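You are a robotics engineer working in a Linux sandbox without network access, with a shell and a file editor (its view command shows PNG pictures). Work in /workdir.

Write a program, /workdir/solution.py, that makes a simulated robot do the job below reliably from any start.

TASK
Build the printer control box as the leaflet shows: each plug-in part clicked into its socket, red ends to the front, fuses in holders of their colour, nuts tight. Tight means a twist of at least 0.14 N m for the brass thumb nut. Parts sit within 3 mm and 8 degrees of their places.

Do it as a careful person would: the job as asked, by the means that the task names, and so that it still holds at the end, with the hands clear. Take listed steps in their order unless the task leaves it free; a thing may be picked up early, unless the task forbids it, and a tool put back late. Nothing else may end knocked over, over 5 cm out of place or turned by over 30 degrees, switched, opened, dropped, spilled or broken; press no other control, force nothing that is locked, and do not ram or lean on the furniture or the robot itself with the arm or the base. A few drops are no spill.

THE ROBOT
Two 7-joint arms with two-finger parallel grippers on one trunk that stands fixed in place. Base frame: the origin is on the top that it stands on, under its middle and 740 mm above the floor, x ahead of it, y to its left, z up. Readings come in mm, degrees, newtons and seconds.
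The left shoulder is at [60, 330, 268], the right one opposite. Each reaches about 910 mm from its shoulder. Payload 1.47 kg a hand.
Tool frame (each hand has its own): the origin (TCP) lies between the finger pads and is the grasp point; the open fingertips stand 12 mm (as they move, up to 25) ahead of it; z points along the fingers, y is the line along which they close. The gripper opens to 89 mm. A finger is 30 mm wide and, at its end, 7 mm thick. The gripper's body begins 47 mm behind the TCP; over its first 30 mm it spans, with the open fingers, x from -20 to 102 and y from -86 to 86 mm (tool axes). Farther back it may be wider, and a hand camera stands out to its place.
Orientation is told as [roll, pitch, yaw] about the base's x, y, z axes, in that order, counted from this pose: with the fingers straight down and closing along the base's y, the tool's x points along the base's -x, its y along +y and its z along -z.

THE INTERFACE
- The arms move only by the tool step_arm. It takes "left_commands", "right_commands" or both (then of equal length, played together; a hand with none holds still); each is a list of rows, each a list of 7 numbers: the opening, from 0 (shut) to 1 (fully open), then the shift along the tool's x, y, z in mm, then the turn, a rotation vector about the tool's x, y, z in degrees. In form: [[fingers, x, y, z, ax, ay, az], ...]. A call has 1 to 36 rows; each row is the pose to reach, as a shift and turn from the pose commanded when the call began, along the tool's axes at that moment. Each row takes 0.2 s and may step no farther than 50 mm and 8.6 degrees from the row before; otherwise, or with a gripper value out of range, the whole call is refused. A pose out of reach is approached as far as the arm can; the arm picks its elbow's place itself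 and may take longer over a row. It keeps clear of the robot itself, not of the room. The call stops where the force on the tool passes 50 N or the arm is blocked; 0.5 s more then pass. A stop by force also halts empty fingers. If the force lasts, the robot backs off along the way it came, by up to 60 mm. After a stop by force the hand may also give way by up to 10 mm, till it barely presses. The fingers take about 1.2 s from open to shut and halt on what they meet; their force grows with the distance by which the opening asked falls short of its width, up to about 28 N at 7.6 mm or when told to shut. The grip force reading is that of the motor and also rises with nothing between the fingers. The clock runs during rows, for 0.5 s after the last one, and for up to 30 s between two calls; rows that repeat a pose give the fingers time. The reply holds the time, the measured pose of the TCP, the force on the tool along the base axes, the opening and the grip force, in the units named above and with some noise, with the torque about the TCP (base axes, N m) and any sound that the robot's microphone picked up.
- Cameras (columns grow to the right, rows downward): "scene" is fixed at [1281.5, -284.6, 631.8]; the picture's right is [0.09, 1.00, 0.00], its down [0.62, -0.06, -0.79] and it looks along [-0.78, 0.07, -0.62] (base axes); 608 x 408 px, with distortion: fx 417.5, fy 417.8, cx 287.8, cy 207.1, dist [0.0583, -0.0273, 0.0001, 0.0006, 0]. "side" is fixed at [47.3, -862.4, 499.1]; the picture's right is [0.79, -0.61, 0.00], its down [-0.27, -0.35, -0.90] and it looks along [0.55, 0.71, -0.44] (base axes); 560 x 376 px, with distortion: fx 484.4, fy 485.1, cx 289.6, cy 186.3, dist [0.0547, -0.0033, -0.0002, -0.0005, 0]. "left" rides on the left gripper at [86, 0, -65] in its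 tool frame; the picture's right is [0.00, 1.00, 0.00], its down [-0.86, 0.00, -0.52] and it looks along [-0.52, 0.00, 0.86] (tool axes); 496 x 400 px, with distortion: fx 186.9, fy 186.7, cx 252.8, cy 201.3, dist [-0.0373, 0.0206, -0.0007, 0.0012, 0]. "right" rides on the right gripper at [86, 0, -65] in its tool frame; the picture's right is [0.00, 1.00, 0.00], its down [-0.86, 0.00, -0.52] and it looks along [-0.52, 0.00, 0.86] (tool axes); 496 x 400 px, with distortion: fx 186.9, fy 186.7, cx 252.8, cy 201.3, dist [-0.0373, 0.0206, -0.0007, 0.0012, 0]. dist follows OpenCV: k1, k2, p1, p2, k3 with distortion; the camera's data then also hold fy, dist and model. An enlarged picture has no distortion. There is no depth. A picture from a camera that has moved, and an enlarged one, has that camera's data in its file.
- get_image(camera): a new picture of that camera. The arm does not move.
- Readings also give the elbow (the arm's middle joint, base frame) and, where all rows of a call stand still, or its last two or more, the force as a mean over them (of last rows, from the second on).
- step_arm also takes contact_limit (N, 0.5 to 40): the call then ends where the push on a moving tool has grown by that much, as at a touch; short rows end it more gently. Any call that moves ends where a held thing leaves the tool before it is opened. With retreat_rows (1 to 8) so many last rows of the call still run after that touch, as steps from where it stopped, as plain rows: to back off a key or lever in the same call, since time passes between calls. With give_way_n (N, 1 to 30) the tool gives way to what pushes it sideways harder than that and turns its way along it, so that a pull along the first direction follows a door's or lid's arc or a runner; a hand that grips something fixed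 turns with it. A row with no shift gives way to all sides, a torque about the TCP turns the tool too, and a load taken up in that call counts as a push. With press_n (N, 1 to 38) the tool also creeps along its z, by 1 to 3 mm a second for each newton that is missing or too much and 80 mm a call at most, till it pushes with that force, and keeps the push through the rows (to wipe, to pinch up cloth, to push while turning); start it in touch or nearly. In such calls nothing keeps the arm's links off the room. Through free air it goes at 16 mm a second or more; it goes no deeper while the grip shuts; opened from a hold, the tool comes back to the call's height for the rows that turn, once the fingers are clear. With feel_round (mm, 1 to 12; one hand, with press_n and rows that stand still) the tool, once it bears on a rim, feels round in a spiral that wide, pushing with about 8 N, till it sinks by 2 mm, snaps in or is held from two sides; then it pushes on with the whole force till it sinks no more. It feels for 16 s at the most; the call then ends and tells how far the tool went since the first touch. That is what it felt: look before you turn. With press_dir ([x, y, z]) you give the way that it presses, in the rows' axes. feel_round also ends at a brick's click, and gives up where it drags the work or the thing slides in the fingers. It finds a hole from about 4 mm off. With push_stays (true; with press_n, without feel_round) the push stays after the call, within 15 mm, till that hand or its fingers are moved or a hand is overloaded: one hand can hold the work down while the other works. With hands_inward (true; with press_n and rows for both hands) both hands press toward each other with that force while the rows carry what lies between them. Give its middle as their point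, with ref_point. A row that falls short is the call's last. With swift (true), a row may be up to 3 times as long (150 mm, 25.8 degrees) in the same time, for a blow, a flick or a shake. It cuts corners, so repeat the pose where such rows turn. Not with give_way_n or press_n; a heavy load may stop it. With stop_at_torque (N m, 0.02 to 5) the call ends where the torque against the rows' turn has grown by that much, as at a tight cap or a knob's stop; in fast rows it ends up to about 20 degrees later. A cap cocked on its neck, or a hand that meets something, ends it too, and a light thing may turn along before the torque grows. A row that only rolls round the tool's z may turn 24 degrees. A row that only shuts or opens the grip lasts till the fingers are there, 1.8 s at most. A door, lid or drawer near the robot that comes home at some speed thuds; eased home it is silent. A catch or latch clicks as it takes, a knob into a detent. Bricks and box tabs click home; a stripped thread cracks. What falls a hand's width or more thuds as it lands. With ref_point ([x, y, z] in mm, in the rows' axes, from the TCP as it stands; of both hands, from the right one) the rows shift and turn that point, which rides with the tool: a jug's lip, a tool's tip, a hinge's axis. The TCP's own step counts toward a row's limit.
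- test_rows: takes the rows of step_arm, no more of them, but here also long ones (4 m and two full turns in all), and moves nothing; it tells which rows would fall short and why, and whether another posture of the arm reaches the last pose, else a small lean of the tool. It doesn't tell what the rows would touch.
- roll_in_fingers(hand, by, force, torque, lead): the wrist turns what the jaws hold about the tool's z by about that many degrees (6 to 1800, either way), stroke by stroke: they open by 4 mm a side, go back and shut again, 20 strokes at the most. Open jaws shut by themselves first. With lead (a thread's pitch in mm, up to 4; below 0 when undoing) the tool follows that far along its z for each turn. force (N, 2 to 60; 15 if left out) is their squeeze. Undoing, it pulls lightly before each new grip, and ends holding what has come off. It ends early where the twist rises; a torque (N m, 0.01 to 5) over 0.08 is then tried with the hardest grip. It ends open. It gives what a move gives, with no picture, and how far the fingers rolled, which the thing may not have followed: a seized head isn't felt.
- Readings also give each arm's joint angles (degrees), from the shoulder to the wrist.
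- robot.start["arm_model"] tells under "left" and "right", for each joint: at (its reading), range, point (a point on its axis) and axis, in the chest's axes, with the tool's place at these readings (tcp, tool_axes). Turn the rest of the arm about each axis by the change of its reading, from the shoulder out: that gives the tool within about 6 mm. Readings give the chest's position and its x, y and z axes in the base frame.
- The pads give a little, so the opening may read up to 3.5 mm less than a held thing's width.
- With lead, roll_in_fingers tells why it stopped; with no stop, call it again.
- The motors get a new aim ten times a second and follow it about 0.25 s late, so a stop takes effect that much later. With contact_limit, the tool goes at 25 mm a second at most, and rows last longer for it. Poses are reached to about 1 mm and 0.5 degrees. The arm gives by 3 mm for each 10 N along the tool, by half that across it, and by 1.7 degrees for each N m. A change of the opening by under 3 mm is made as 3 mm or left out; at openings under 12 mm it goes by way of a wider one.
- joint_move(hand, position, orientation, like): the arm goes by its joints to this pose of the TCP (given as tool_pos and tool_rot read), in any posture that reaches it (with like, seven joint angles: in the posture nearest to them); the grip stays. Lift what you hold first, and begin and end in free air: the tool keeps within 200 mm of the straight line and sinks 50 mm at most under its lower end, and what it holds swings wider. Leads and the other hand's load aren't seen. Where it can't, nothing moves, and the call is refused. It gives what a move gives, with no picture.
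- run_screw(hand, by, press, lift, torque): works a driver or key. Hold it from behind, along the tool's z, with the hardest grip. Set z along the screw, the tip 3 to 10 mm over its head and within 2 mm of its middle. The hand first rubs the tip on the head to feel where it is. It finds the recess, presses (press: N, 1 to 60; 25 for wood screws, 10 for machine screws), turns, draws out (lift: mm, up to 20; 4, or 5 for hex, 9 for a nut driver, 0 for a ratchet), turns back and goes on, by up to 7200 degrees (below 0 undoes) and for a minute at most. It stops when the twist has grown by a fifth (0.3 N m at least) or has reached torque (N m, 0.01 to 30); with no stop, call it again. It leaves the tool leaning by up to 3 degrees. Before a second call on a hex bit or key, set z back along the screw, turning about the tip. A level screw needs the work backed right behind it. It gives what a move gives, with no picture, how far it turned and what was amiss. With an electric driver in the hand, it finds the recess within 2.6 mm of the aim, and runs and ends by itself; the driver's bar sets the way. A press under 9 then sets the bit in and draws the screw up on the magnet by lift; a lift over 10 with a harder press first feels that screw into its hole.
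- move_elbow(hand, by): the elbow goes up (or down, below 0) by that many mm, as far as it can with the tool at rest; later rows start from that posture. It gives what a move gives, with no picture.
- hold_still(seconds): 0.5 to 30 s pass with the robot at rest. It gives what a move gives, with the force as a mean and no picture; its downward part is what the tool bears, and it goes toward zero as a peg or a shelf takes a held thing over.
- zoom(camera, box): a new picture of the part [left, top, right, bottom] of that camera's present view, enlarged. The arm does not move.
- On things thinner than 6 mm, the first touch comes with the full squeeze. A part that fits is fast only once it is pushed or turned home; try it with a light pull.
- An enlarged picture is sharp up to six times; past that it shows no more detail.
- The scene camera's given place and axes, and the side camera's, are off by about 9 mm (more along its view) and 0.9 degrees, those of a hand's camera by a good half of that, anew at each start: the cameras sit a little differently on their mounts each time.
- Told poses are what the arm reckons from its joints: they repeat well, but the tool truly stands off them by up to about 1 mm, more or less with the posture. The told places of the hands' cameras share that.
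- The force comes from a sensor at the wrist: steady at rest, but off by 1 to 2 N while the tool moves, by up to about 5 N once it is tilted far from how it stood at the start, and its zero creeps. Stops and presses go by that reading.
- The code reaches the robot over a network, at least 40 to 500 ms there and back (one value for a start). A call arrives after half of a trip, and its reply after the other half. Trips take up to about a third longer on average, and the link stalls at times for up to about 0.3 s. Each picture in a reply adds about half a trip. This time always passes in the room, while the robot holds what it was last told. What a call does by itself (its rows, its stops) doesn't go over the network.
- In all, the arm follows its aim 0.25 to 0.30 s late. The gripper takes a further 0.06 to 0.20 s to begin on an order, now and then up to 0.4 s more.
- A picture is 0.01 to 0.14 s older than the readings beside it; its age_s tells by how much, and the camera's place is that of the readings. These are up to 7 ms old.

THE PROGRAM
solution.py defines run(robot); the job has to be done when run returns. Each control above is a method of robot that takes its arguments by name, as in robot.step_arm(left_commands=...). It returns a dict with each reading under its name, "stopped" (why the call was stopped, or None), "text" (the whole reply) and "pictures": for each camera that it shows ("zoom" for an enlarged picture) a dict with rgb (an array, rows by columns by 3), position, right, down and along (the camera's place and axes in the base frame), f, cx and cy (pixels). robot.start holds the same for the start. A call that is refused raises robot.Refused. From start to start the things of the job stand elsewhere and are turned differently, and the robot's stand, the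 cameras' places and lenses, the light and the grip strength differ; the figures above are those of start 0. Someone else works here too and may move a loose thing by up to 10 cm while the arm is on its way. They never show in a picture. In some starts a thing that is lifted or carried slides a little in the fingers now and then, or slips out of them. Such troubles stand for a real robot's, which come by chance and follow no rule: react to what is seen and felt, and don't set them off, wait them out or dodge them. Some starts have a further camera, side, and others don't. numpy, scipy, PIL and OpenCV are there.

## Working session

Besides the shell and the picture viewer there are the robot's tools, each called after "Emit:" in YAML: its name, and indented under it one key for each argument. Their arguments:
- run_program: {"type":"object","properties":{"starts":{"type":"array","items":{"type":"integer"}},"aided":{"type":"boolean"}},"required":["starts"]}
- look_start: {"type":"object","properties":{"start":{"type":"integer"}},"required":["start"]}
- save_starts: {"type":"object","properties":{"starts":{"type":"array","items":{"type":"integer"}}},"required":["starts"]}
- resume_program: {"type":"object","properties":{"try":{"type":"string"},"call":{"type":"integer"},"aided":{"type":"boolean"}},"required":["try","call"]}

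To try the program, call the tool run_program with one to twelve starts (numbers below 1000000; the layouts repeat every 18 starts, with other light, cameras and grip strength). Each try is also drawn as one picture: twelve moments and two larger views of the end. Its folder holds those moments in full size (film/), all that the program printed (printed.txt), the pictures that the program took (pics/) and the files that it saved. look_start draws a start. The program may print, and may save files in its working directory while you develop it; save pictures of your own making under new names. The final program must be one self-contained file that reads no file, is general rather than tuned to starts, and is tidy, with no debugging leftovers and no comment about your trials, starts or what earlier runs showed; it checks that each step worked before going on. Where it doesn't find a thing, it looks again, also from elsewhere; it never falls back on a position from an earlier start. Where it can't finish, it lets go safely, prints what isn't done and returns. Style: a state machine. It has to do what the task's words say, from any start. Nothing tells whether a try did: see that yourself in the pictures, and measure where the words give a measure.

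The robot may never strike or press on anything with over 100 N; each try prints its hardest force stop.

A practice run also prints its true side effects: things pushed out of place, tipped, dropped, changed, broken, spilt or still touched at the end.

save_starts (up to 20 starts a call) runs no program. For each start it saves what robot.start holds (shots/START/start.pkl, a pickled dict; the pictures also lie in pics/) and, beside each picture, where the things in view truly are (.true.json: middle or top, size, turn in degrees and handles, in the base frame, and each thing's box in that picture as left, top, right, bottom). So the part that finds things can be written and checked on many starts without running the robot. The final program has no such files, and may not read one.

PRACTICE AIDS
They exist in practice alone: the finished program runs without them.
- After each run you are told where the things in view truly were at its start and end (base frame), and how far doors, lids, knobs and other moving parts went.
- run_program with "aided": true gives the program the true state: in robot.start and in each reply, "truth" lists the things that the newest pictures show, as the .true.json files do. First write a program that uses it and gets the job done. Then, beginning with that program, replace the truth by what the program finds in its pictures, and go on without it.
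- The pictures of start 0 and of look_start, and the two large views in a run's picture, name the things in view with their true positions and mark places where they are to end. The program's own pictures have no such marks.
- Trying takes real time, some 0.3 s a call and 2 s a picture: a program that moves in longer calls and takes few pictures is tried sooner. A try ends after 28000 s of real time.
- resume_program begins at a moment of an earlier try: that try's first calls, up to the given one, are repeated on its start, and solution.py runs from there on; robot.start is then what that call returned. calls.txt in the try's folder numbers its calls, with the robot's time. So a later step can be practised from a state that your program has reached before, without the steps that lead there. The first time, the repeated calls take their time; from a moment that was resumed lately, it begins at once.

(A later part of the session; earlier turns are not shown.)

```bash
cd /workdir && cat src/n_plan.py src/l_bench.py
```

```text
# ----------------------------------------------------------------------------
# Planning: a grasp that suits both where a part lies and where it is to go
# ----------------------------------------------------------------------------
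GAPS = ((5.0, 0.0), (3.2, 0.6), (2.2, 1.5))  # between pad and part while the hand is open, with their costs
RELEASE_GAP = 2.0
LEAST_OPENING = 12.5
HOVER = 32.0
STRAINS = (5, 10, 40)  # what is asked of the arm, at first and at the most


def opening_for(width, gap):
    return min(max(width + 2 * gap, LEAST_OPENING), FULL_OPENING)


def way_out(tool):
    """Upward, in the plane of the pads."""
    return unit(EZ - tool[2, 1] * tool[:3, 1])


def lean_of(tools):
    return np.degrees(np.arccos(np.clip(-tools[..., 2, 2], -1, 1)))


@dataclass(eq=False)
class Grasps:
    """All the ways to lay the pads on one handle with the tool turned one way; in the part's frame."""

    kind: Kind
    handle: Handle
    axes: np.ndarray

    @cached_property
    def tool(self):
        return pose((self.handle.low + self.handle.high) / 2 - fingertip(self.handle.width) * self.axes[:, 2], self.axes)

    @cached_property
    def choices(self):
        """The shifts of the tool at which the pads hold enough of the handle and meet nothing else of the part; and their costs."""
        size, width = self.handle.high - self.handle.low, self.handle.width
        steps = [(np.arange(12) - 5.5) / 12 * side if k != self.handle.axis else (0,) for k, side in enumerate(size)]
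        face, whole = lattice(*steps) @ self.axes, np.prod(size) / width
        offsets = lattice([x for x in range(-19, 20) if abs(x) > 11 or x % 2 == 0], (0,), np.arange(-9, 12, 0.7))
        covered = (np.abs(face[:, 0] - offsets[:, :1]) < PAD_HALF_WIDTH - 1) & (face[:, 2] < offsets[:, 2:] - 0.8)
        areas = covered.mean(1) * whole
        off_centre = np.abs(covered @ face[:, 0]) / np.maximum(covered.sum(1), 1)
        fingers = hand_boxes(width + 12, width + 0.9).grown((1.2, 0, 1.4)).at(self.tool)
        shifts = offsets @ self.axes.T
        good = (areas > 11) & (fingers.clearance(self.kind.boxes, shifts, 1.0) > 0)
        return shifts[good], (60 / np.maximum(areas, 1) + 0.1 * off_centre + 0.03 * np.abs(offsets[:, 0]))[good]


@cache
def grasps_of(kind):
    found = []
    for handle, angle, sign in itertools.product(kind.handles, range(0, 360, 5), SIGNS):
        across = sign * np.eye(3)[handle.axis]
        along = turn(across, angle) @ np.eye(3)[handle.axis - 1]
        found.append(Grasps(kind, handle, np.column_stack([np.cross(across, along), across, along])))
    return found


@dataclass
class Move:
    """One carry of a part, from its pose to a target pose."""

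    start: np.ndarray
    target: np.ndarray
    grasp: np.ndarray  # the tool in the part's frame
    width: float
    opening: float
    cost: float
    postures: tuple  # of the arm, at the start and at the target
    place: object = None  # the place that the part is fitted into; none where it is only set down


@dataclass
class Goal:
    """Poses, all with the same side up, in which a move may leave a part."""

    targets: np.ndarray
    costs: np.ndarray
    most_lean: float = 76.0
    place: object = None
    suits: object = field(default=lambda k: True)
    known: dict = field(default_factory=dict)  # postures and strains, by grasps


class Planner:
    def __init__(self, kinematics, bench, thing, most_strain=STRAINS[-1]):
        self.kinematics, self.bench, self.kind, self.most_strain = kinematics, bench, thing.kind, most_strain
        self.standing = Boxes.join([bench.standing([thing]), bench.beyond])

    def crowding(self, hand, tool, shifts):
        """The cost of having the hand at each shift from a pose; without end where it does not fit."""
        hand = hand.at(tool)
        costs = np.full(len(shifts), np.inf)
        above = hand.clearance(self.bench.floor, shifts, 3.0)
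        fits = above > 0.6
        if fits.any():
            room = hand.clearance(self.standing, shifts[fits], 7.0)
            costs[fits] = np.where(room > 1.0, 4 / np.maximum(room, 1) - 4 / 7 + 0.8 / above[fits], np.inf)
        return costs

    def arm_is_clear(self, joints):
        return link_boxes(self.kinematics.chain(joints)[0][0]).clearance(Boxes.join([self.standing, self.bench.floor]), enough=1.0)[0] > -15

    def take_costs(self, grasps, gripped, lying):
        """For each choice of the grasps: the cost of taking the part where it lies, and the opening to do it with."""
        shifts, costs = grasps.choices
        tool, width, shifts = gripped @ grasps.tool, grasps.handle.width, shifts @ gripped[:3, :3].T
        spans = [np.abs(apply(inverse(tool) @ T, self.kind.shape.hull)[:, 1]).max() for T in (lying, gripped)]
        openings = np.array([opening_for(width, gap + max(spans[0] - spans[1], 0)) for gap, _ in GAPS]).round(1)
        each = np.full((len(GAPS), len(shifts)), np.inf)
        for k in reversed(range(len(GAPS))):
            each[k] = GAPS[k][1] + self.crowding(hand_boxes(openings[k], width, 6), tool, shifts)
            if each[k].min() == np.inf:
                break
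        fingers, part = hand_boxes(openings[0]).at(tool), self.kind.boxes.at(lying)
        for rise in (5, 12, 20) if each.min() < np.inf else ():
            each[:, fingers.clearance(part, shifts + rise * way_out(tool), 1.0) < 0.6] = np.inf
        return costs + each.min(0), openings[each.argmin(0)]

    def release_costs(self, grasps, target):
        """For each choice of the grasps: the cost of letting the part go at a target."""
        hand = hand_boxes(grasps.handle.width + 2 * RELEASE_GAP, grasps.handle.width, 6)
        return self.crowding(hand, target @ grasps.tool, grasps.choices[0] @ target[:3, :3].T)

    def endings(self, goal, grasps, most_strain):
        """The targets of a goal to which the arm can bring the part with these grasps: each one's index, posture and cost."""
        if grasps not in goal.known:
            samples = goal.targets[::1 if goal.place else 11]
            fits = len(grasps.choices[0]) and any(self.release_costs(grasps, target).min() < np.inf for target in samples)
            goal.known[grasps] = self.kinematics.take_up(goal.targets @ grasps.tool, 12.0) if fits else (None, goal.costs + np.inf)
        postures, strains = goal.known[grasps]
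        return [(k, postures[k], strains[k] + goal.costs[k]) for k in np.nonzero(strains < most_strain)[0]]

    def search(self, start, goals, skews=(np.eye(3),), foresight=False):
        """The cheapest move from the start pose to one of the goals; a skew is a turn that the shutting fingers give the part.

        In foresight any move will do, but it has to leave the arm some slack.
        """
        most_strain, options = self.most_strain * (0.6 if foresight else 1), []
        alongs = np.array([grasps.axes[:, 2] for grasps in grasps_of(self.kind)])
        for spin, skew, goal in itertools.product(self.kind.spins, skews, goals):
            T = self.kind.turned(start, start[:3, :3].T @ skew @ start[:3, :3] @ spin)
            first, last = np.degrees(np.arccos(np.clip(-np.array([T[2, :3], goal.targets[0, 2, :3]]) @ alongs.T, -1, 1)))
            costs = (first / 33) ** 2 + 2 * last / goal.most_lean + 3 * (last / goal.most_lean) ** 4 + angle_between(skew, np.eye(3)) / 5
            options += [(costs[k], grasps_of(self.kind)[k], T, goal) for k in np.nonzero((first < 78) & (last <= goal.most_lean + 1))[0]]
        options = [option for option in options if not foresight or self.endings(option[3], option[1], most_strain)]
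        if not options:
            return None
        postures, strains = self.kinematics.take_up([T @ grasps.tool for _, grasps, T, _ in options], 9.0)
        bases, moves = strains + [cost + grasps.handle.cost for cost, grasps, *_ in options], []
        for index in [index for index in np.argsort(bases) if strains[index] < most_strain]:
            (_, grasps, T, goal), base, posture = options[index], bases[index], postures[index]
            if len(moves) >= (1 if foresight else 5) or any(move.cost < base + 1 for move in moves):
                break
            endings = sorted((cost + 0.002 * np.abs(end - posture).max(), k, end) for k, end, cost in self.endings(goal, grasps, most_strain))
            if not endings or not self.arm_is_clear(posture):
                continue
            taking, openings = self.take_costs(grasps, T, start)
            for cost, k, end in itertools.islice((ending for ending in endings if taking.min() < np.inf and goal.suits(ending[1])), 25):
                target = goal.targets[k]
                total = taking + self.release_costs(grasps, target)
                grasp = shifted(grasps.tool, grasps.choices[0][total.argmin()])
                if total.min() < np.inf and self.arm_is_clear(end) and self.can_reach(T @ grasp, posture) and self.can_reach(target @ grasp, end):
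                    moves.append(Move(T, target, grasp, grasps.handle.width, openings[total.argmin()], base + cost + total.min(),
                                      (posture, end), goal.place))
                    break
        return min(moves, key=lambda move: move.cost, default=None)

    def can_reach(self, tool, posture):
        outward = 6 * unit(tool[:3, 3] - self.kinematics.shoulder)
        return self.kinematics.solve([shifted(tool, outward + rise * way_out(tool)) for rise in (0, HOVER)], posture)[1].all()

    def fitted(self, place):
        targets = np.array([self.kind.turned(place.pose, axes) for axes in self.kind.symmetries])
        return [Goal(group, np.zeros(len(group)), place.joint.most_lean, place) for group in np.split(targets, len(self.kind.tops))]

    @cached_property
    def spots(self):
        """Free spots on the kit board to set the part down on, with their costs."""
        radius = self.kind.shape.radius
        inset = 0.6 * radius + 12
        points = apply(self.bench.kit, lattice(*(np.arange(low + inset, high - inset, 10.0) for low, high in BOARD.T), (0,)))
        room = self.standing.distances(points + 3 * EZ).min(1) - radius
        reach = np.linalg.norm((points - self.kinematics.shoulder)[:, :2], axis=1)
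        costs = np.where(room > 10, 40 / np.clip(room, 10, 50) + (np.maximum(np.abs(reach - 470) - 110, 0) / 70) ** 2, np.inf)
        spots = []
        while costs.min() < 12 and len(spots) < 24:
            spots.append((points[costs.argmin()], costs.min()))
            costs = np.where(np.linalg.norm(points - spots[-1][0], axis=1) < 55, np.inf, costs)
        return spots

    def laid_down(self, ups, then=()):
        """For each of these sides, the goal of lying on a free spot with it up, so that one of the later goals is a move away."""
        goals = []
        for up in ups if self.spots else ():
            targets, costs = [], []
            for (spot, cost), yaw in itertools.product(self.spots, range(0, 360, 20)):
                axes = turn(EZ, yaw) @ swing(up, EZ)
                heights = self.kind.shape.hull @ axes[2]
                targets.append(pose(spot - axes @ self.kind.shape.middle * (1, 1, 0) - heights.min() * EZ, axes))
                costs.append(cost + 0.5 * axes[:, 2] @ unit((spot - self.kinematics.shoulder) * (1, 1, 0)))
            goals.append(Goal(np.array(targets), np.array(costs) - min(costs)))
            if then:
                goals[-1].suits = cache(partial(self.leads_to, then, targets))
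        return goals

    def leads_to(self, goals, starts, k):
        return self.search(starts[k], goals, foresight=True)

    def put_back(self, move, joints):
        """The move, ended on a free spot instead, with the part lying as it lay."""
        hand = hand_boxes(move.opening, move.width)
        for goal in self.laid_down([move.start[2, :3]]):
            ends, strains = self.kinematics.take_up(goal.targets @ move.grasp, 12.0)
            for k in np.argsort(goal.costs + strains + 0.01 * np.abs(ends - joints).max(1)):
                if strains[k] < np.inf and hand.at(goal.targets[k] @ move.grasp).clearance(self.standing)[0] > 4 and self.arm_is_clear(ends[k]):
                    return replace(move, target=goal.targets[k], postures=(joints, ends[k]), place=None)
        return replace(move, target=move.start, postures=move.postures[::-1], place=None)

    def elsewhere(self, start, then=()):
        """A move to a free spot that leaves the part lying much as it does; it may turn as the fingers shut."""
        ups = sorted([*np.eye(3), *-np.eye(3)], key=lambda up: -up @ start[2, :3])
        for up in [up for up in ups if up @ start[2, :3] > 0.5]:
            skews = [turn(EZ, yaw) @ swing(start[:3, :3] @ up, EZ) for yaw in (0, -12, 12, -24, 24, -36, 36)]
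            move = self.search(start, self.laid_down([up], () if up[2] < 0 else then), [np.eye(3)] + skews)
            if move:
                return move
        return None

    def plan(self, place, start):
        """The next move that brings the part nearer to its place."""
        fitted = self.fitted(place)
        move = self.search(start, fitted)
        if move:
            return move
        if "fuse" in self.kind.name:
            upright = ready = [goal for holder in self.bench.free_holders() for goal in self.fitted(holder)]
        else:
            upright, ready = self.laid_down(self.kind.tops), self.laid_down(self.kind.tops, fitted)
        on_its_side = self.laid_down(self.kind.sides, fitted + upright)
        return self.search(start, ready) or self.search(start, on_its_side) or self.elsewhere(start, fitted + upright)


def next_move(kinematics, bench, thing, place):
    """A part's next move toward a place, or out of the way if it is not for that place; a detour is better than a contorted arm."""
    planners = (Planner(kinematics, bench, thing, most_strain) for most_strain in STRAINS)
    moves = (planner.plan(place, thing.pose) if thing.kind is place.kind else planner.elsewhere(thing.pose) for planner in planners)
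    return next(filter(None, moves), None)


# ----------------------------------------------------------------------------
# The bench: what stands where
# ----------------------------------------------------------------------------
LEAFLET_WIDTH, LEAFLET_HEIGHT, LEAFLET_LEAN = 420.0, 305.0, 28.0
SEARCH_AREA = np.array([(-510.0, -192.0), (510.0, 300.0)])  # from the box's middle
FOUND = 0.42  # the score from which a part counts as seen


def robot_boxes(shoulders):
    solids = [block("", 104, 104, (-30, 60)), block("", (-30, 85), 56, (-30, 120)), block("", 40, 40, (0, 700))]
    for x, y, _ in shoulders:
        solids.append(block("", (x - 80, x + 82), (y - 62, y + 62), (-30, 0)))
    slab = Boxes.around([block("", 100, 26, (0, 330)), block("", 126, 33, (0, 14))])
    return Boxes.join([Boxes.around(solids)] + [slab.at(pose((x, y, 0), turn(EZ, yaw))) for x, y, _ in shoulders for yaw in range(0, 180, 30)])


@dataclass(frozen=True)
class Joint:
    """How a part goes into its seat; the heights are those of the part over the seat."""

    fit: str  # loose, snug (pushed home), snap (pushed until it clicks) or thread
    mouth: float  # where it meets the rim
    inside: float  # below this it has found the opening
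    most_lean: float = 10.0  # of the tool


PLUG = Joint("snap", 6.0, 3.6)
BLADES = Joint("snap", 6.5, 4.2)
HOLDER = Joint("loose", 5.5, 3.0, 60)


@dataclass(eq=False)
class Place:
    """Where a part belongs: a pose on its host."""

    name: str
    kind: Kind
    host: object  # the box, or the place of the part that carries this one
    offset: tuple
    joint: Joint
    part: Thing = None

    @property
    def carrier(self):
        return self.host.part if isinstance(self.host, Place) else self.host

    @property
    def pose(self):
        return self.carrier.pose @ pose(self.offset)

    def seat_for(self, thing):
        """Of the poses that a part may have here, the one nearest to its own."""
        return min((thing.kind.turned(self.pose, axes) for axes in thing.kind.symmetries), key=partial(angle_between, thing.pose))

    def has(self, thing, height):
        """Whether a part stands straight in this place, at most so far above its seat."""
        seat = self.seat_for(thing)
        offset = thing.middle - apply(seat, thing.kind.shape.middle)
        rises = thing.corners[:, 2] - apply(seat, thing.kind.shape.hull)[:, 2]
        return np.hypot(*offset[:2]) < 2.5 and angle_between(seat, thing.pose) < 9 and -3 < offset[2] < height and np.ptp(rises) < 3


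def leaflet_places(box):
    """All places, in the leaflet's order."""
    def each(name, host, spots, z, joint):
        return [Place(name + f" {k + 1}" * (len(spots) > 1), KINDS[name], host, (*spot, z), joint) for k, spot in enumerate(spots)]

    board, = each("mainboard", box, [(0, 0)], 10, Joint("loose", 6, 2, 25))
    lid, = each("lid", box, [(0, 0)], 16, Joint("loose", 30, 2.5, 60))
    plugs = [place for name, spots in SOCKETS.items() for place in each(name, board, spots, PCB_TOP, BLADES if "fuse" in name else PLUG)]
    return [board, *plugs, *each("grommet", box, NOTCHES, 24, Joint("snug", 22, 12)), lid,
            *each("nut", box, STUDS, 48.6, Joint("thread", 12, 8, 1)),
            *each("fan", lid, [(0, 0)], 33, Joint("snap", 10, 6)), *each("guard", lid, [(0, 0)], 46.5, Joint("snap", 6.5, 4))]


class Bench:
    """The fixed things, and the parts that have been found."""

    def __init__(self, kit, shoulders):
        self.kit, self.to_kit = kit, inverse(kit)
        self.ground = None
        self.things = []
        self.box = Thing(BOX, kit)
        self.places = leaflet_places(self.box)
        self.mistaken = []  # finds that a close look did not bear out
        self.floor = Boxes.around([block("", *BOARD.T, (-100, 0)), block("", 2400, 2400, (-300, -BOARD_THICKNESS))]).at(kit)
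        self.fixtures = Boxes.join([Boxes.around(box_walls() + box_bosses() + fuse_holders() + [MAINBOARD_STAND]).at(kit), robot_boxes(shoulders)])
        self.beyond = Boxes.around([block("", 1600, (SEARCH_AREA[1, 1], 900), (-50, 70))]).at(kit)
        self.leaflet = self.leaflet_boxes(0, BOARD[1, 1], 0, 740)
        self.unexplored = Boxes.around([block("", *SEARCH_AREA.T, (0, 55))]).at(kit)

    def leaflet_boxes(self, x, y, yaw, width=LEAFLET_WIDTH):
        foot = self.kit @ pose((x, y, -BOARD_THICKNESS), turn(EZ, yaw) @ turn(EX, -LEAFLET_LEAN))
        return Boxes.around([block("", width + 16, (-1, 200), (0, LEAFLET_HEIGHT))]).at(foot)

    def standing(self, without=()):
        """All that rises above the table and the kit board."""
        return Boxes.join([self.fixtures, self.leaflet] + [thing.boxes for thing in self.things if thing not in without])

    def obstacles(self, without=()):
        return Boxes.join([self.floor, self.beyond, self.standing(without)] + ([] if self.things else [self.unexplored]))

    def of_kind(self, kind):
        return [thing for thing in self.things if thing.kind is kind]

    def loose(self):
        return [thing for thing in self.things if all(place.part is not thing for place in self.places)]

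    def free_holders(self):
        holders = [Place("spare holder", None, Thing(HOLDERS, self.kit), (*at, 0), HOLDER) for at in FUSE_HOLDERS]
        return [place for place in holders if all(np.linalg.norm(thing.middle - apply(place.pose, 10 * EZ)) > 9 for thing in self.things)]

    def screen(self, views, without=()):
        for view in views:
            view.screens = Boxes.join([view.hand, self.standing(without), self.floor.grown(-3).only([0])])

    def floors(self, kind, point, leeway):
        """The levels on which a part near a point may rest."""
        top, inset, reach = self.kit[2, 3], self.ground.inset(point), leeway + kind.shape.radius
        if np.all(np.abs(apply(self.to_kit, point)[:2]) < (95, 60)):
            return list(top + np.arange(4, 62, 4.0))
        if kind.name == "mainboard":
            return list(top + MAINBOARD_RISE - np.arange(0, 9 if inset > 0 else 21, 4.0))
        return [top] if inset > reach else [top - BOARD_THICKNESS] if inset < -reach else list(top - np.arange(0, 13, 4.0))

    def find_leaflet(self, views):
        """Its foot is where the dark table ends behind the kit board, along a line of its width."""
        points = grid(np.arange(-520, 520, 2.0), np.arange(150, 420, 2.0), -BOARD_THICKNESS)
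        flat, near = apply(self.kit, points), points[..., 1] < BOARD[1, 1] + 45
        total, count = np.zeros(points.shape[:2]), np.zeros(points.shape[:2])
        for view in views:
            view.screens = Boxes.join([view.hand] + [thing.boxes.grown(3) for thing in self.of_kind(KINDS["lid"])])
            seen = view.shows(view.project(flat), 3) & (self.ground.inset(view.on_level(view.project(flat), self.kit[2, 3])) < -2)
            if seen.sum() > 500:
                seen[seen] = view.sees(flat[seen])
            if np.sum(seen & near) > 500:
                tone = sample(view.smooth, view.project(flat))[..., 0] + 1
                total += seen * (2 * ramp(tone / np.percentile(tone[seen & near], 40), 1.15, 1.5) - 1)
                count += seen
        paper = (total / np.maximum(count, 1)).astype(np.float32)
        along = np.linspace(-0.49, 0.49, 30) * LEAFLET_WIDTH
        ends = np.array([-0.5, 0.5]) * LEAFLET_WIDTH
        probes = [(lattice(along, (3, 6)), 1), (lattice(along, (-3, -10, -20)), -1),
                  (lattice(ends * 0.985, range(4, 40, 6)), 0.2), (lattice(ends * 1.03, range(-10, 10, 6)), -0.2)]
        lines = lattice(np.arange(-200, 201, 8.0), np.arange(BOARD[1, 1], 350, 2.0), np.arange(-25, 25.1, 1.0))
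        lines = lines[lines[:, 1] - LEAFLET_WIDTH / 2 * np.abs(np.sin(np.radians(lines[:, 2]))) > BOARD[1, 1]]
        middles, ways = lines[:, :1] + 1j * lines[:, 1:2] - complex(*points[0, 0, :2]), np.exp(1j * np.radians(lines[:, 2:]))
        scores = 0
        for offsets, weight in probes:
            cells = (middles + ways * (offsets @ (1, 1j))) / 2
            scores = scores + weight * ndimage.map_coordinates(paper, [cells.imag, cells.real], order=0).mean(1)
        if scores.max() > 0.8:
            self.leaflet = self.leaflet_boxes(*lines[np.argmax(scores)])

    def chart(self, views, marks):
        """A grid over the search area, and how much of each mark the views show at its points."""
        points = apply(self.kit, grid(*(np.arange(*span, 3.0) for span in SEARCH_AREA.T)))
        points[..., 2] = self.ground.level(points) + 9
        self.screen(views)
        total, count = np.zeros((2, len(marks), *points.shape[:2]))
        for view in views:
            seen = view.shows(view.project(points), 3)
            seen[seen] = view.sees(points[seen])
            bare = seen.copy()
            if "black" in marks:
                behind = view.on_level(view.project(points[seen]), points[seen][:, 2:] - 11)
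                bare[seen] = view.sees(behind) & (apply(self.to_kit, behind)[:, 1] > SEARCH_AREA[0, 1])
            for window in ndimage.find_objects(seen.astype(int)):
                shares = np.maximum(self.ground.evidence(view, points[window], marks), 0)
                if "black" in marks:
                    shares[marks.index("black")] = np.maximum(shares[marks.index("black")], self.ground.roughness(view, points[window]))
                weights = np.array([bare if mark == "black" else seen for mark in marks])
                total[(..., *window)] += shares * weights[(..., *window)]
                count += weights
        total *= ramp(self.ground.inset(points), -170, -20)
        return points, dict(zip(marks, total / np.maximum(count, min(2, len(views)))))

    def best_views(self, views, point, radius, count=4):
        """The sharpest views of a point, each from another side."""
        rim = point + radius * np.array([EX, -EX, EY, -EY, 0 * EZ])
        worth = np.array([view.sees(rim).mean() ** 3 * view.f / np.linalg.norm(view.eye - point) for view in views])
        chosen = []
        while len(chosen) < count and worth.max() > 0.1:
            chosen.append(views[np.argmax(worth)])
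            worth *= [ramp(np.linalg.norm(view.eye - chosen[-1].eye), 10, 100) for view in views]
        return chosen

    def candidates(self, views, points, chart, kinds):
        """Poses for these kinds, tried where their mark shows most."""
        radius = max(kind.shape.radius for kind in kinds)
        chart = cv2.GaussianBlur(chart, (0, 0), radius / 8) - cv2.GaussianBlur(chart, (0, 0), radius / 3)
        lacking = sum(kind.count - len(self.of_kind(kind)) for kind in kinds)
        found = []
        for _ in range(lacking + 7):
            peak = np.unravel_index(np.argmax(chart), chart.shape)
            if chart[peak] < 0.02 or sum(thing.score > FOUND + 0.2 for thing in found) >= lacking:
                break
            centre, leeway = points[peak] + (0, 0, radius / 6 * (radius > 50)), 4 + radius / 3
            chart[np.linalg.norm(points - points[peak], axis=2) < 1.1 * radius] = 0
            chosen = self.best_views(views, centre, 0.7 * radius)
            if chosen:
                rivals = [Thing(kind, *search_pose(kind, chosen, self.ground, centre, leeway, self.floors(kind, centre, leeway), 3, ()))
                          for kind in kinds]
                best = max(rivals, key=lambda thing: thing.score)
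                twins = [thing for thing in found if np.linalg.norm(thing.middle - best.middle) < 0.7 * radius]
                if all(twin.score < best.score for twin in twins):
                    found = [thing for thing in found if thing not in twins] + [best]
        return found

    def discover(self, views):
        """Adds the parts that the views show and that are still unaccounted for, the large ones first."""
        for smallest, largest in ((50, 200), (0, 50)):
            kinds = [k for k in KINDS.values() if len(self.of_kind(k)) < k.count and smallest < k.shape.radius < largest]
            if kinds:
                points, charts = self.chart(views, sorted({kind.mark for kind in kinds}))
            for (mark, _), group in itertools.groupby(kinds, key=lambda kind: (kind.mark, kind.shape.radius > 22)):
                found = self.candidates(views, points, charts[mark], list(group))
                for thing in sorted(found, key=lambda thing: -thing.score):
                    doubted = any(old.kind is thing.kind and np.linalg.norm(old.middle - thing.middle) < 6 for old in self.mistaken)
                    crowded = any(thing.boxes.clearance(other.boxes, enough=1.0)[0] < -3 for other in self.things)
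                    if thing.score > FOUND + (0.15 if doubted or crowded else -0.12) and len(self.of_kind(thing.kind)) < thing.kind.count:
                        self.things.append(thing)
                        near = np.linalg.norm(points - thing.middle, axis=2) < thing.kind.shape.radius + 20
                        near[near] = thing.boxes.distances(points[near]).min(1) < 4 + thing.kind.shape.radius / 10
                        for chart in charts.values():
                            chart[near] = 0
                self.screen(views)
            if smallest and kinds:
                self.find_leaflet(views)
```

```bash
cd /workdir && cat src/a_base.py src/g_kinds.py src/m_eyes.py; cat dev/trace.py dev/ed.py
```

```text
import itertools
import re
from collections import Counter
from contextlib import suppress
from dataclasses import dataclass, field, replace
from functools import cache, cached_property, lru_cache, partial

import cv2
import numpy as np
from scipy import ndimage
from scipy.linalg import block_diag
from scipy.optimize import least_squares
from scipy.spatial import ConvexHull
from scipy.spatial.transform import Rotation

# ----------------------------------------------------------------------------
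# Poses: 4 x 4 matrices, millimetres and degrees
# ----------------------------------------------------------------------------
EX, EY, EZ = np.eye(3)
DOWN = np.diag([-1.0, 1.0, -1.0])  # the tool's axes at roll = pitch = yaw = 0


def turn(axis, degrees):
    return Rotation.from_rotvec(np.asarray(axis, float) * np.radians(degrees)).as_matrix()


def pose(position=(0, 0, 0), axes=None):
    result = np.eye(4)
    result[:3, 3] = position
    if axes is not None:
        result[:3, :3] = axes
    return result


def inverse(T):
    return pose(-T[:3, :3].T @ T[:3, 3], T[:3, :3].T)


def apply(T, points):
    return np.asarray(points, float) @ T[:3, :3].T + T[:3, 3]


def shifted(T, offset):
    """T moved by an offset given in the base frame."""
    return pose(T[:3, 3] + offset, T[:3, :3])


def unit(v):
    return v / max(np.linalg.norm(v), 1e-9)


def turn_vector(axes):
    return Rotation.from_matrix(axes).as_rotvec(degrees=True)


def angle_between(A, B):
    cosine = (np.sum(A[:3, :3] * B[:3, :3]) - 1) / 2
    return np.degrees(np.arccos(np.clip(cosine, -1, 1)))


def distance(A, B):
    return np.linalg.norm(A[:3, 3] - B[:3, 3])


def heading(v):
    return np.degrees(np.arctan2(v[1], v[0]))


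def tilt_of(T):
    return np.degrees(np.arccos(np.clip(T[2, 2], -1, 1)))


def swing(a, b):
    """The smallest turn that takes direction a to direction b."""
    a, b = unit(np.asarray(a, float)), unit(np.asarray(b, float))
    axis = np.cross(a, b)
    if np.linalg.norm(axis) < 1e-6:
        axis = np.cross(a, EX if abs(a[0]) < 0.9 else EY)
    return turn(unit(axis), np.degrees(np.arccos(np.clip(a @ b, -1, 1))))


def between(A, B, share):
    step = turn_vector(A[:3, :3].T @ B[:3, :3])
    return pose(A[:3, 3] + share * (B[:3, 3] - A[:3, 3]), A[:3, :3] @ turn(step, share))


def nudge(step):
    """The pose for a small step: three shifts, then a turn vector in radians."""
    return pose(step[:3], Rotation.from_rotvec(step[3:6]).as_matrix())


def grid(xs, ys, z=0.0):
    x, y = np.meshgrid(xs, ys)
    return np.stack([x, y, np.broadcast_to(z, x.shape)], -1)


class Setback(Exception):
    """A step did not work out; the state machine decides what follows."""


class Lost(Setback):
    """The part is not where it should be, and has to be searched for."""


# ----------------------------------------------------------------------------
# Kinds of parts
# ----------------------------------------------------------------------------
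@dataclass(eq=False)
class Handle:
    """A block of a part that the fingers can shut on, along one of the part's axes."""

    axis: int
    low: np.ndarray
    high: np.ndarray
    cost: float

    @property
    def width(self):
        return (self.high - self.low)[self.axis]


def handles(axes, xs, ys, zs, cost=0.0):
    corners = block("", xs, ys, zs).corners
    return [Handle("xyz".index(axis), corners.min(0), corners.max(0), cost) for axis in axes]


class Kind:
    """A kind of part: its shape, the colour that marks it out, its handles and the ways it can lie."""

    def __init__(self, name, count, solids, mark, grips, symmetry=1, tumbles=True, bulk=None, reversible=False, sides="xy"):
        self.name, self.count, self.mark, self.handles, self.tumbles = name, count, mark, grips, tumbles
        self.shape = Shape(solids, 1.0 if tumbles else 2.5)
        self.boxes = Boxes.around(bulk or solids)
        self.symmetries = np.array([turn(EZ, 360 * k / symmetry) for k in range(symmetry)])
        self.spins = self.symmetries[:max(symmetry // 2, 1)]
        self.tops = [EZ, -EZ][:1 + reversible]
        if reversible:
            self.symmetries = np.vstack([self.symmetries, self.symmetries @ turn(EX, 180)])
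        self.sides = [sign * np.eye(3)["xy".index(axis)] for axis in sides * tumbles for sign in SIGNS]  # on which it lies steadily
        ups = [up for up in itertools.product((0, 1, -1), repeat=3) if any(up)]
        self.rests = [swing(up, EZ) for up in (ups if tumbles else itertools.product((0, 1, -1), (0, 1, -1), (10,)))]

    def turned(self, T, axes):
        """The pose T, turned about the part's middle by a turn given in the part's frame."""
        return T @ pose(self.shape.middle - axes @ self.shape.middle, axes)

    @cached_property
    def aspects(self):
        return Aspects(self.shape, 48 if self.tumbles else 128)


KINDS = {kind.name: kind for kind in (
    Kind("mainboard", 1, mainboard_solids(), "green", handles("y", 36, (-9, 3), (2, 21.6)), tumbles=False),
    Kind("lid", 1, lid_solids(), "grey", handles("xy", 46.8, 46.8, (33, 43)), 2, tumbles=False,
         bulk=[block("", 180, 110, (30, 33)), block("", 173, 110, (0, 30)), block("", 46.8, 46.8, (33, 43))]),
    Kind("guard", 1, guard_solids(), "yellow", handles("x", 47, 47, (0, 9)), 4, bulk=[block("", 47, 47, (0, 9))]),
    Kind("fan", 1, fan_solids(), "black", handles("x", 40, 40, (0, 20)) + handles("z", 40, 40, (0, 20), 3), 4),
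    Kind("nut", 2, nut_solids(), "brass", handles("x", 21.6, 8, (0, 12)) + handles("z", 15, 15, (0, 12), 3), 24,
         bulk=[block("", 21.6, 21.6, (0, 12))], reversible=True, sides=""),
    Kind("driver", 5, driver_solids(), "blue", handles("xy", 13, 12.9, (9, 21.7)) + handles("xy", 15, (-10.9, 10.3), (7, 8.6), 1)
         + handles("z", 13, 12.9, (0, 21.7), 1), sides="x"),
    Kind("relay", 1, relay_solids(), "blue", handles("xy", 19, 15, (7, 22)) + handles("z", 16, 12, (0, 22), 1), 2),
    Kind("terminal", 3, terminal_solids(), "green", handles("xy", 15, 12, (7, 21)) + handles("z", 13, 9, (0, 21), 1)),
    *(Kind(f"{colour} fuse", 1, fuse_solids(colour), colour, handles("xy", 5.5, 19, (7, 20)) + handles("z", 3.6, 14.5, (0, 20), 2), 2)
      for colour in ("red", "yellow")),
    Kind("wifi", 1, wifi_solids(), "purple", handles("xy", (-4.5, 11.5), 13, (8.6, 17.5)) + handles("xy", 24.8, 15.9, (7, 8.6), 2)
         + handles("z", (-4.5, 9), 11, (0, 17.5), 1), sides="y"),
    Kind("grommet", 2, grommet_solids(), "black", handles("xy", 12, 23.6, (0, 21.7)) + handles("z", 12, 23.6, (0, 21.7), 1), 2))}
BOX = Kind("box", 1, box_walls(), "orange", [], tumbles=False)
HOLDERS = Kind("fuse holders", 1, fuse_holders(), "black", [])


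@dataclass(eq=False)
class Thing:
    """One part, where it was last seen."""

    kind: Kind
    pose: np.ndarray
    score: float = 1.0

    @property
    def middle(self):
        return apply(self.pose, self.kind.shape.middle)

    @property
    def boxes(self):
        return self.kind.boxes.at(self.pose)

    @property
    def corners(self):
        return apply(self.pose, self.kind.shape.hull)


# ----------------------------------------------------------------------------
# Looking with the hand's camera
# ----------------------------------------------------------------------------
# (lean of the line of sight, tilt of the tool, cost)
STANCES = ((35, 0, 0), (42, 18, 8), (52, 38, 20), (62, 52, 35), (22, -12, 25), (68, 62, 60))
# (bearing from the arm's own, lean, tilt, distance)
CALIBRATION_VIEWS = ((-130, 25, 0, 230), (-70, 45, 30, 230), (-10, 15, -5, 200), (20, 50, 40, 260), (70, 40, 15, 220), (130, 25, 0, 230))


def angle_apart(a, b):
    return np.abs((np.asarray(a) - b + 180) % 360 - 180)


class Eyes:
    """Takes the hand's camera to where it sees what is asked for."""

    def __init__(self, arm, bench):
        self.arm, self.bench = arm, bench

    def go_to_any(self, goals, costs, suits=lambda goal: True):
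        """Goes to the cheapest goal that the arm can take and opens the fingers out of the view; the goal's index."""
        obstacles, bulk = self.bench.obstacles(), hand_boxes(FULL_OPENING, self.arm.width)
        joints, strains = self.arm.kinematics.take_up(goals, 12.0)
        order = np.argsort(np.array(costs) + 5 * strains + 0.15 * np.abs(joints - self.arm.joints).max(1))
        fit = (k for k in order if strains[k] < np.inf and bulk.at(goals[k]).clearance(obstacles)[0] > 12
               and link_boxes(self.arm.kinematics.chain(joints[k])[0][0]).clearance(obstacles, enough=1.0)[0] > -15 and suits(goals[k]))
        for k in itertools.islice(fit, 5):
            try:
                self.arm.travel(goals[k], obstacles, joints[k])
                self.arm.set_opening(FULL_OPENING)
                return k
            except Setback:
                continue
        raise Setback("there is no place to look from")

    def stand_to_see(self, target, away, bearing_cost, stances=STANCES, without=()):
        choices = list(itertools.product(range(0, 360, 15), stances))
        goals = []
        for bearing, (lean, tilt, _) in choices:
            axes = turn(EZ, bearing) @ turn(EY, -tilt) @ DOWN
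            goals.append(pose(target + away * turn(EZ, bearing) @ turn(EY, -lean) @ EZ - axes @ CAMERA_MOUNT[:3, 3], axes))
        screens, rim = self.bench.standing(without), target + lattice((-8, 8), (-8, 8), (0,))
        hidden = [screens.hides(rim, (goal @ CAMERA_MOUNT)[:3, 3]).mean() if without else 0 for goal in goals]
        costs = [bearing_cost(bearing) + stance[2] + 150 * share for (bearing, stance), share in zip(choices, hidden)]
        return choices[self.go_to_any(goals, costs)][0]

    def box_views(self, spin):
        kit, views = self.bench.kit, []
        outward = heading(kit[:3, 3] - self.arm.kinematics.shoulder) + spin
        for bearing, lean, tilt, away in CALIBRATION_VIEWS:
            self.stand_to_see(apply(kit, (0, 0, 20)), away, partial(angle_apart, outward + bearing), ((lean, tilt, 0), (25, 0, 30)))
            views.append(self.arm.look(apply(kit, block("", 180, 110, (0, 55)).corners), 25))
            views[-1].screens = views[-1].hand.grown(4)
        return views

    def close_views(self, thing, bearings, count=2):
        """Pictures of a part from sides other than the given bearings, which are added to."""
        radius, views = thing.kind.shape.radius, []

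        def sameness(bearing):
            return sum(weight * max(80 - angle_apart(bearing, used), 0) for used, weight in zip(bearings[::-1], (1.5, 0.6, 0.6)))

        for _ in range(count):
            bearings.append(self.stand_to_see(thing.middle, 145 + 0.6 * radius, sameness, without=[thing]))
            views.append(self.arm.look(thing.corners, 22))
        return views

    def survey_views(self, area, height, spin):
        """Pictures of an area, tile by tile, from stations along the kit board, facing its back and then its front."""
        kit, views, size = self.bench.kit, [], area[1] - area[0]
        counts = np.ceil(size / (0.85 * height + 35))
        tiles = lattice(*(low + (np.arange(count) + 0.5) * side / count for low, side, count in zip(area[0], size, counts)), (0,))
        count = np.ceil(size[0] / (1.4 * height))
        stations = area[:, 0].mean() + 0.88 * size[0] * ((np.arange(count) + 0.5) / count - 0.5)
        shares = np.linspace(1, 0.4, 9)
        for x, facing in [(x, 1) for x in stations] + [(x, -1) for x in stations[::-1]]:
            spot = np.array([x, 0.4 * area[:, 1].mean() - 35 * facing, 0])
            goals = [kit @ pose(share * spot + height * EZ, turn(EZ, 90 * facing + spin) @ DOWN) for share in shares]
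            try:
                self.go_to_any(goals, -1000 * shares, lambda goal: np.linalg.norm((goal[:3, 3] - self.arm.kinematics.shoulder)[:2]) > 235)
            except Setback:
                continue
            views.append(self.arm.look(apply(kit, tiles), 200))
            for tile in tiles:
                if np.linalg.norm((apply(kit, tile) - views[-1].eye)[:2]) < height + 110:
                    views.append(self.arm.look(apply(kit, block("", *(size / counts + 6), (-12, 0)).corners + tile), 0))
        if not views:
            raise Setback("there is no place to look from")
        return views


import pickle, time, sys, traceback, re, os
_f=open('log.txt','w'); _pics=open('pics.pkl','wb'); _J=[]; _n=[0,0]
os.makedirs('snap',exist_ok=True)
def print(*a): _f.write(' '.join(map(str,a))+'\n'); _f.flush()
def _r(v,n=1): return '('+' '.join(f'{x:.{n}f}' for x in v)+')'
def _K(T):
    b=_J[0].bench; return T if b is None else b.to_kit@T
def _P(T): T=_K(T); return _r(T[:3,3])+f' t{tilt_of(T):.0f} y{heading(T[:3,0]):.0f}'
def _D(A,B): d=inverse(A)@B; return _r(d[:3,3])+_r(turn_vector(d[:3,:3]))
_call=Arm.call
def call(self,control,**a):
    who=[f.name for f in traceback.extract_stack()[:-1] if f.name not in('run','w','play','line','shift','<module>','look')][-2:]
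    try: r=_call(self,control,**a)
    except Setback as e: print('   REFUSED',e,self.joints,np.round(a.get('like',0))); raise
    _n[0]+=1
    if _n[0]>1700: raise RuntimeError("call cap")
    extra=[l for l in r['text'].split('\n') if not re.match(r'(left|right)[_ ]|time_s|chest|stops so far',l)]
    if control!='zoom':
        o={k:v for k,v in a.items() if k in('contact_limit','press_n','feel_round','torque','by','lead','give_way_n','stop_at_torque')}
        print(f'   #{_n[0]} {r["time_s"]:.0f}s','/'.join(who),control[:4],' '.join(f'{k[0]}{v:.3g}' for k,v in o.items()),_r(_K(self.tool)[:3,3]),'F'+_r(self.force),f'w{self.width}',re.sub(r'stopped in row (\d+) \(\w+ hand\): the force on the tool changed by[^|]*',r'TOUCH\1',' | '.join(extra))[:400])
    return r
Arm.call=call
_look=Arm.look
def look(self,*a):
    v=_look(self,*a); who=[f.name for f in traceback.extract_stack()[:-1] if f.name!='w'][-1]; b=_J[0].bench
    pickle.dump(dict(self.readings['pictures']['zoom'],n=_n[1],tag=who,tool=self.tool,width=self.width,C=self.correction,truth=self.readings.get('truth'),K=b and b.kit,
        things=b and [(t.kind.name,t.pose,t is _J[0].thing) for t in b.things],ground=b and b.ground and (b.ground.grey,b.ground.board)),_pics); _pics.flush()
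    print(f'   pic {_n[1]} {who}'); _n[1]+=1
    return v
Arm.look=look
def _truth(t):
    tr=[x for x in _J[0].arm.readings.get('truth') or [] if t.kind.name in x['name']]
    if not tr: return ''
    x=min(tr,key=lambda x:np.linalg.norm(x['centre']-t.middle)); return ' err'+_r(_J[0].bench.to_kit[:3,:3]@(t.middle-x['centre']))+f" tt{x.get('tilt',0):.0f}"
def _wrap(cls,name,before,after):
    f=getattr(cls,name)
    def w(self,*a,**k):
        b=before(self,*a) if before else None; r=f(self,*a,**k); s=after(self,b,r,*a)
        if s: print(' ',name,s)
        return r
    w.__name__=name; setattr(cls,name,w)
_wrap(Hands,'refind',lambda s,t,*a:t.pose,lambda s,b,r,t,*a:f'{r} {t.score:.2f} d{_D(b,t.pose)} {_P(t.pose)}{_truth(t)}')
_wrap(Hands,'study_hold',lambda s,*a:s.grasp,lambda s,b,r,*a:f'{s.held.score:.2f} d(tool){_r(apply(inverse(s.grasp),s.held.kind.shape.middle)-apply(inverse(b),s.held.kind.shape.middle))}{_r(turn_vector((inverse(s.grasp)@b)[:3,:3]))} w{s.arm.width}{_truth(s.held)}')
_wrap(Hands,'refind_host',lambda s,p:p.carrier.pose,lambda s,b,r,p:f'{p.carrier.score:.2f} d{_D(b,p.carrier.pose)} {_P(p.carrier.pose)}{_truth(p.carrier)}')
_wrap(Hands,'insert',lambda *a:_n[0],lambda s,b,r,p:f'{r} calls {_n[0]-b} off{_r((s.arm.tool-p.seat_for(s.held)@s.grasp)[:3,3]@s.arm.tool[:3,:3]*(1,1,-1))}')
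_wrap(Planner,'plan',None,lambda s,b,m,*a:m and f'w{m.width:.0f} open{m.opening:.0f} {lean_of(m.start@m.grasp):.0f}/{lean_of(m.target@m.grasp):.0f} c{m.cost:.1f} -> {m.place.name if m.place else _P(m.target)}')
_wrap(Job,'inspect',None,lambda s,b,r:s.thing and f'{s.thing.score:.2f} {_P(s.thing.pose)}{_truth(s.thing)}')
_wrap(Bench,'discover',lambda s,*a:list(s.things),lambda s,b,r,*a:' '.join(f'{t.kind.name[:3]}{_r(apply(s.to_kit,t.middle)[:2],0)}{t.score:.2f}' for t in s.things if t not in b) or 'nothing')
class _Pk(pickle.Pickler):
    def persistent_id(s,o):
        if isinstance(o,Kind): return ('kind',o.name)
        if o is _J[0].robot: return ('robot',)
        if isinstance(o,type) and globals().get(o.__name__) is o and o.__module__==Job.__module__: return ('cls',o.__name__)
def _chosen(s,b,r):
    with open(f'snap/{_n[0]}.pkl','wb') as f:
        keep=s.arm.readings; s.arm.readings={k:v for k,v in keep.items() if k!='pictures'}; _Pk(f).dump(s); s.arm.readings=keep
    print(f'== {s.place and s.place.name} call {_n[0]} t {s.arm.readings["time_s"]:.0f} cpu {time.process_time():.0f}')
_wrap(Job,'choose',None,_chosen)
def run(robot):
    job=Job(robot)
    if 'SNAP' in globals():
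        import io,base64,zlib
        class U(pickle.Unpickler):
            def persistent_load(s,p): return robot if p[0]=='robot' else globals()[p[1]] if p[0]=='cls' else {**KINDS,'box':BOX,'fuse holders':HOLDERS}[p[1]]
        old=U(io.BytesIO(zlib.decompress(base64.b64decode(SNAP)))).load(); _n[0]=SNAP_CALL
        job.__dict__.update(old.__dict__); job.arm.readings.update(robot.start); job.find_box=job.choose
        fresh=leaflet_places(job.bench.box)
        for a,b in zip(fresh,job.bench.places): a.part=b.part
        job.bench.places=fresh; job.hands=Hands(job.arm,job.bench)
    _J.append(job)
    try: experiment(job) if 'experiment' in globals() else job.run()
    except Exception: print(traceback.format_exc())
    print('END',job.arm.readings['time_s'],'cpu',time.process_time())
def sub(p,*pairs):
    p='/workdir/'+p; s=open(p).read()
    for a,b in zip(pairs[::2],pairs[1::2]):
        assert s.count(a)==1,(p,s.count(a),a)
        s=s.replace(a,b)
    open(p,'w').write(s)
def cut(p,a,b,new):
    p='/workdir/'+p; s=open(p).read(); i=s.index(a); j=s.index(b,i) if b else len(s)
    open(p,'w').write(s[:i]+new+s[j:])
```

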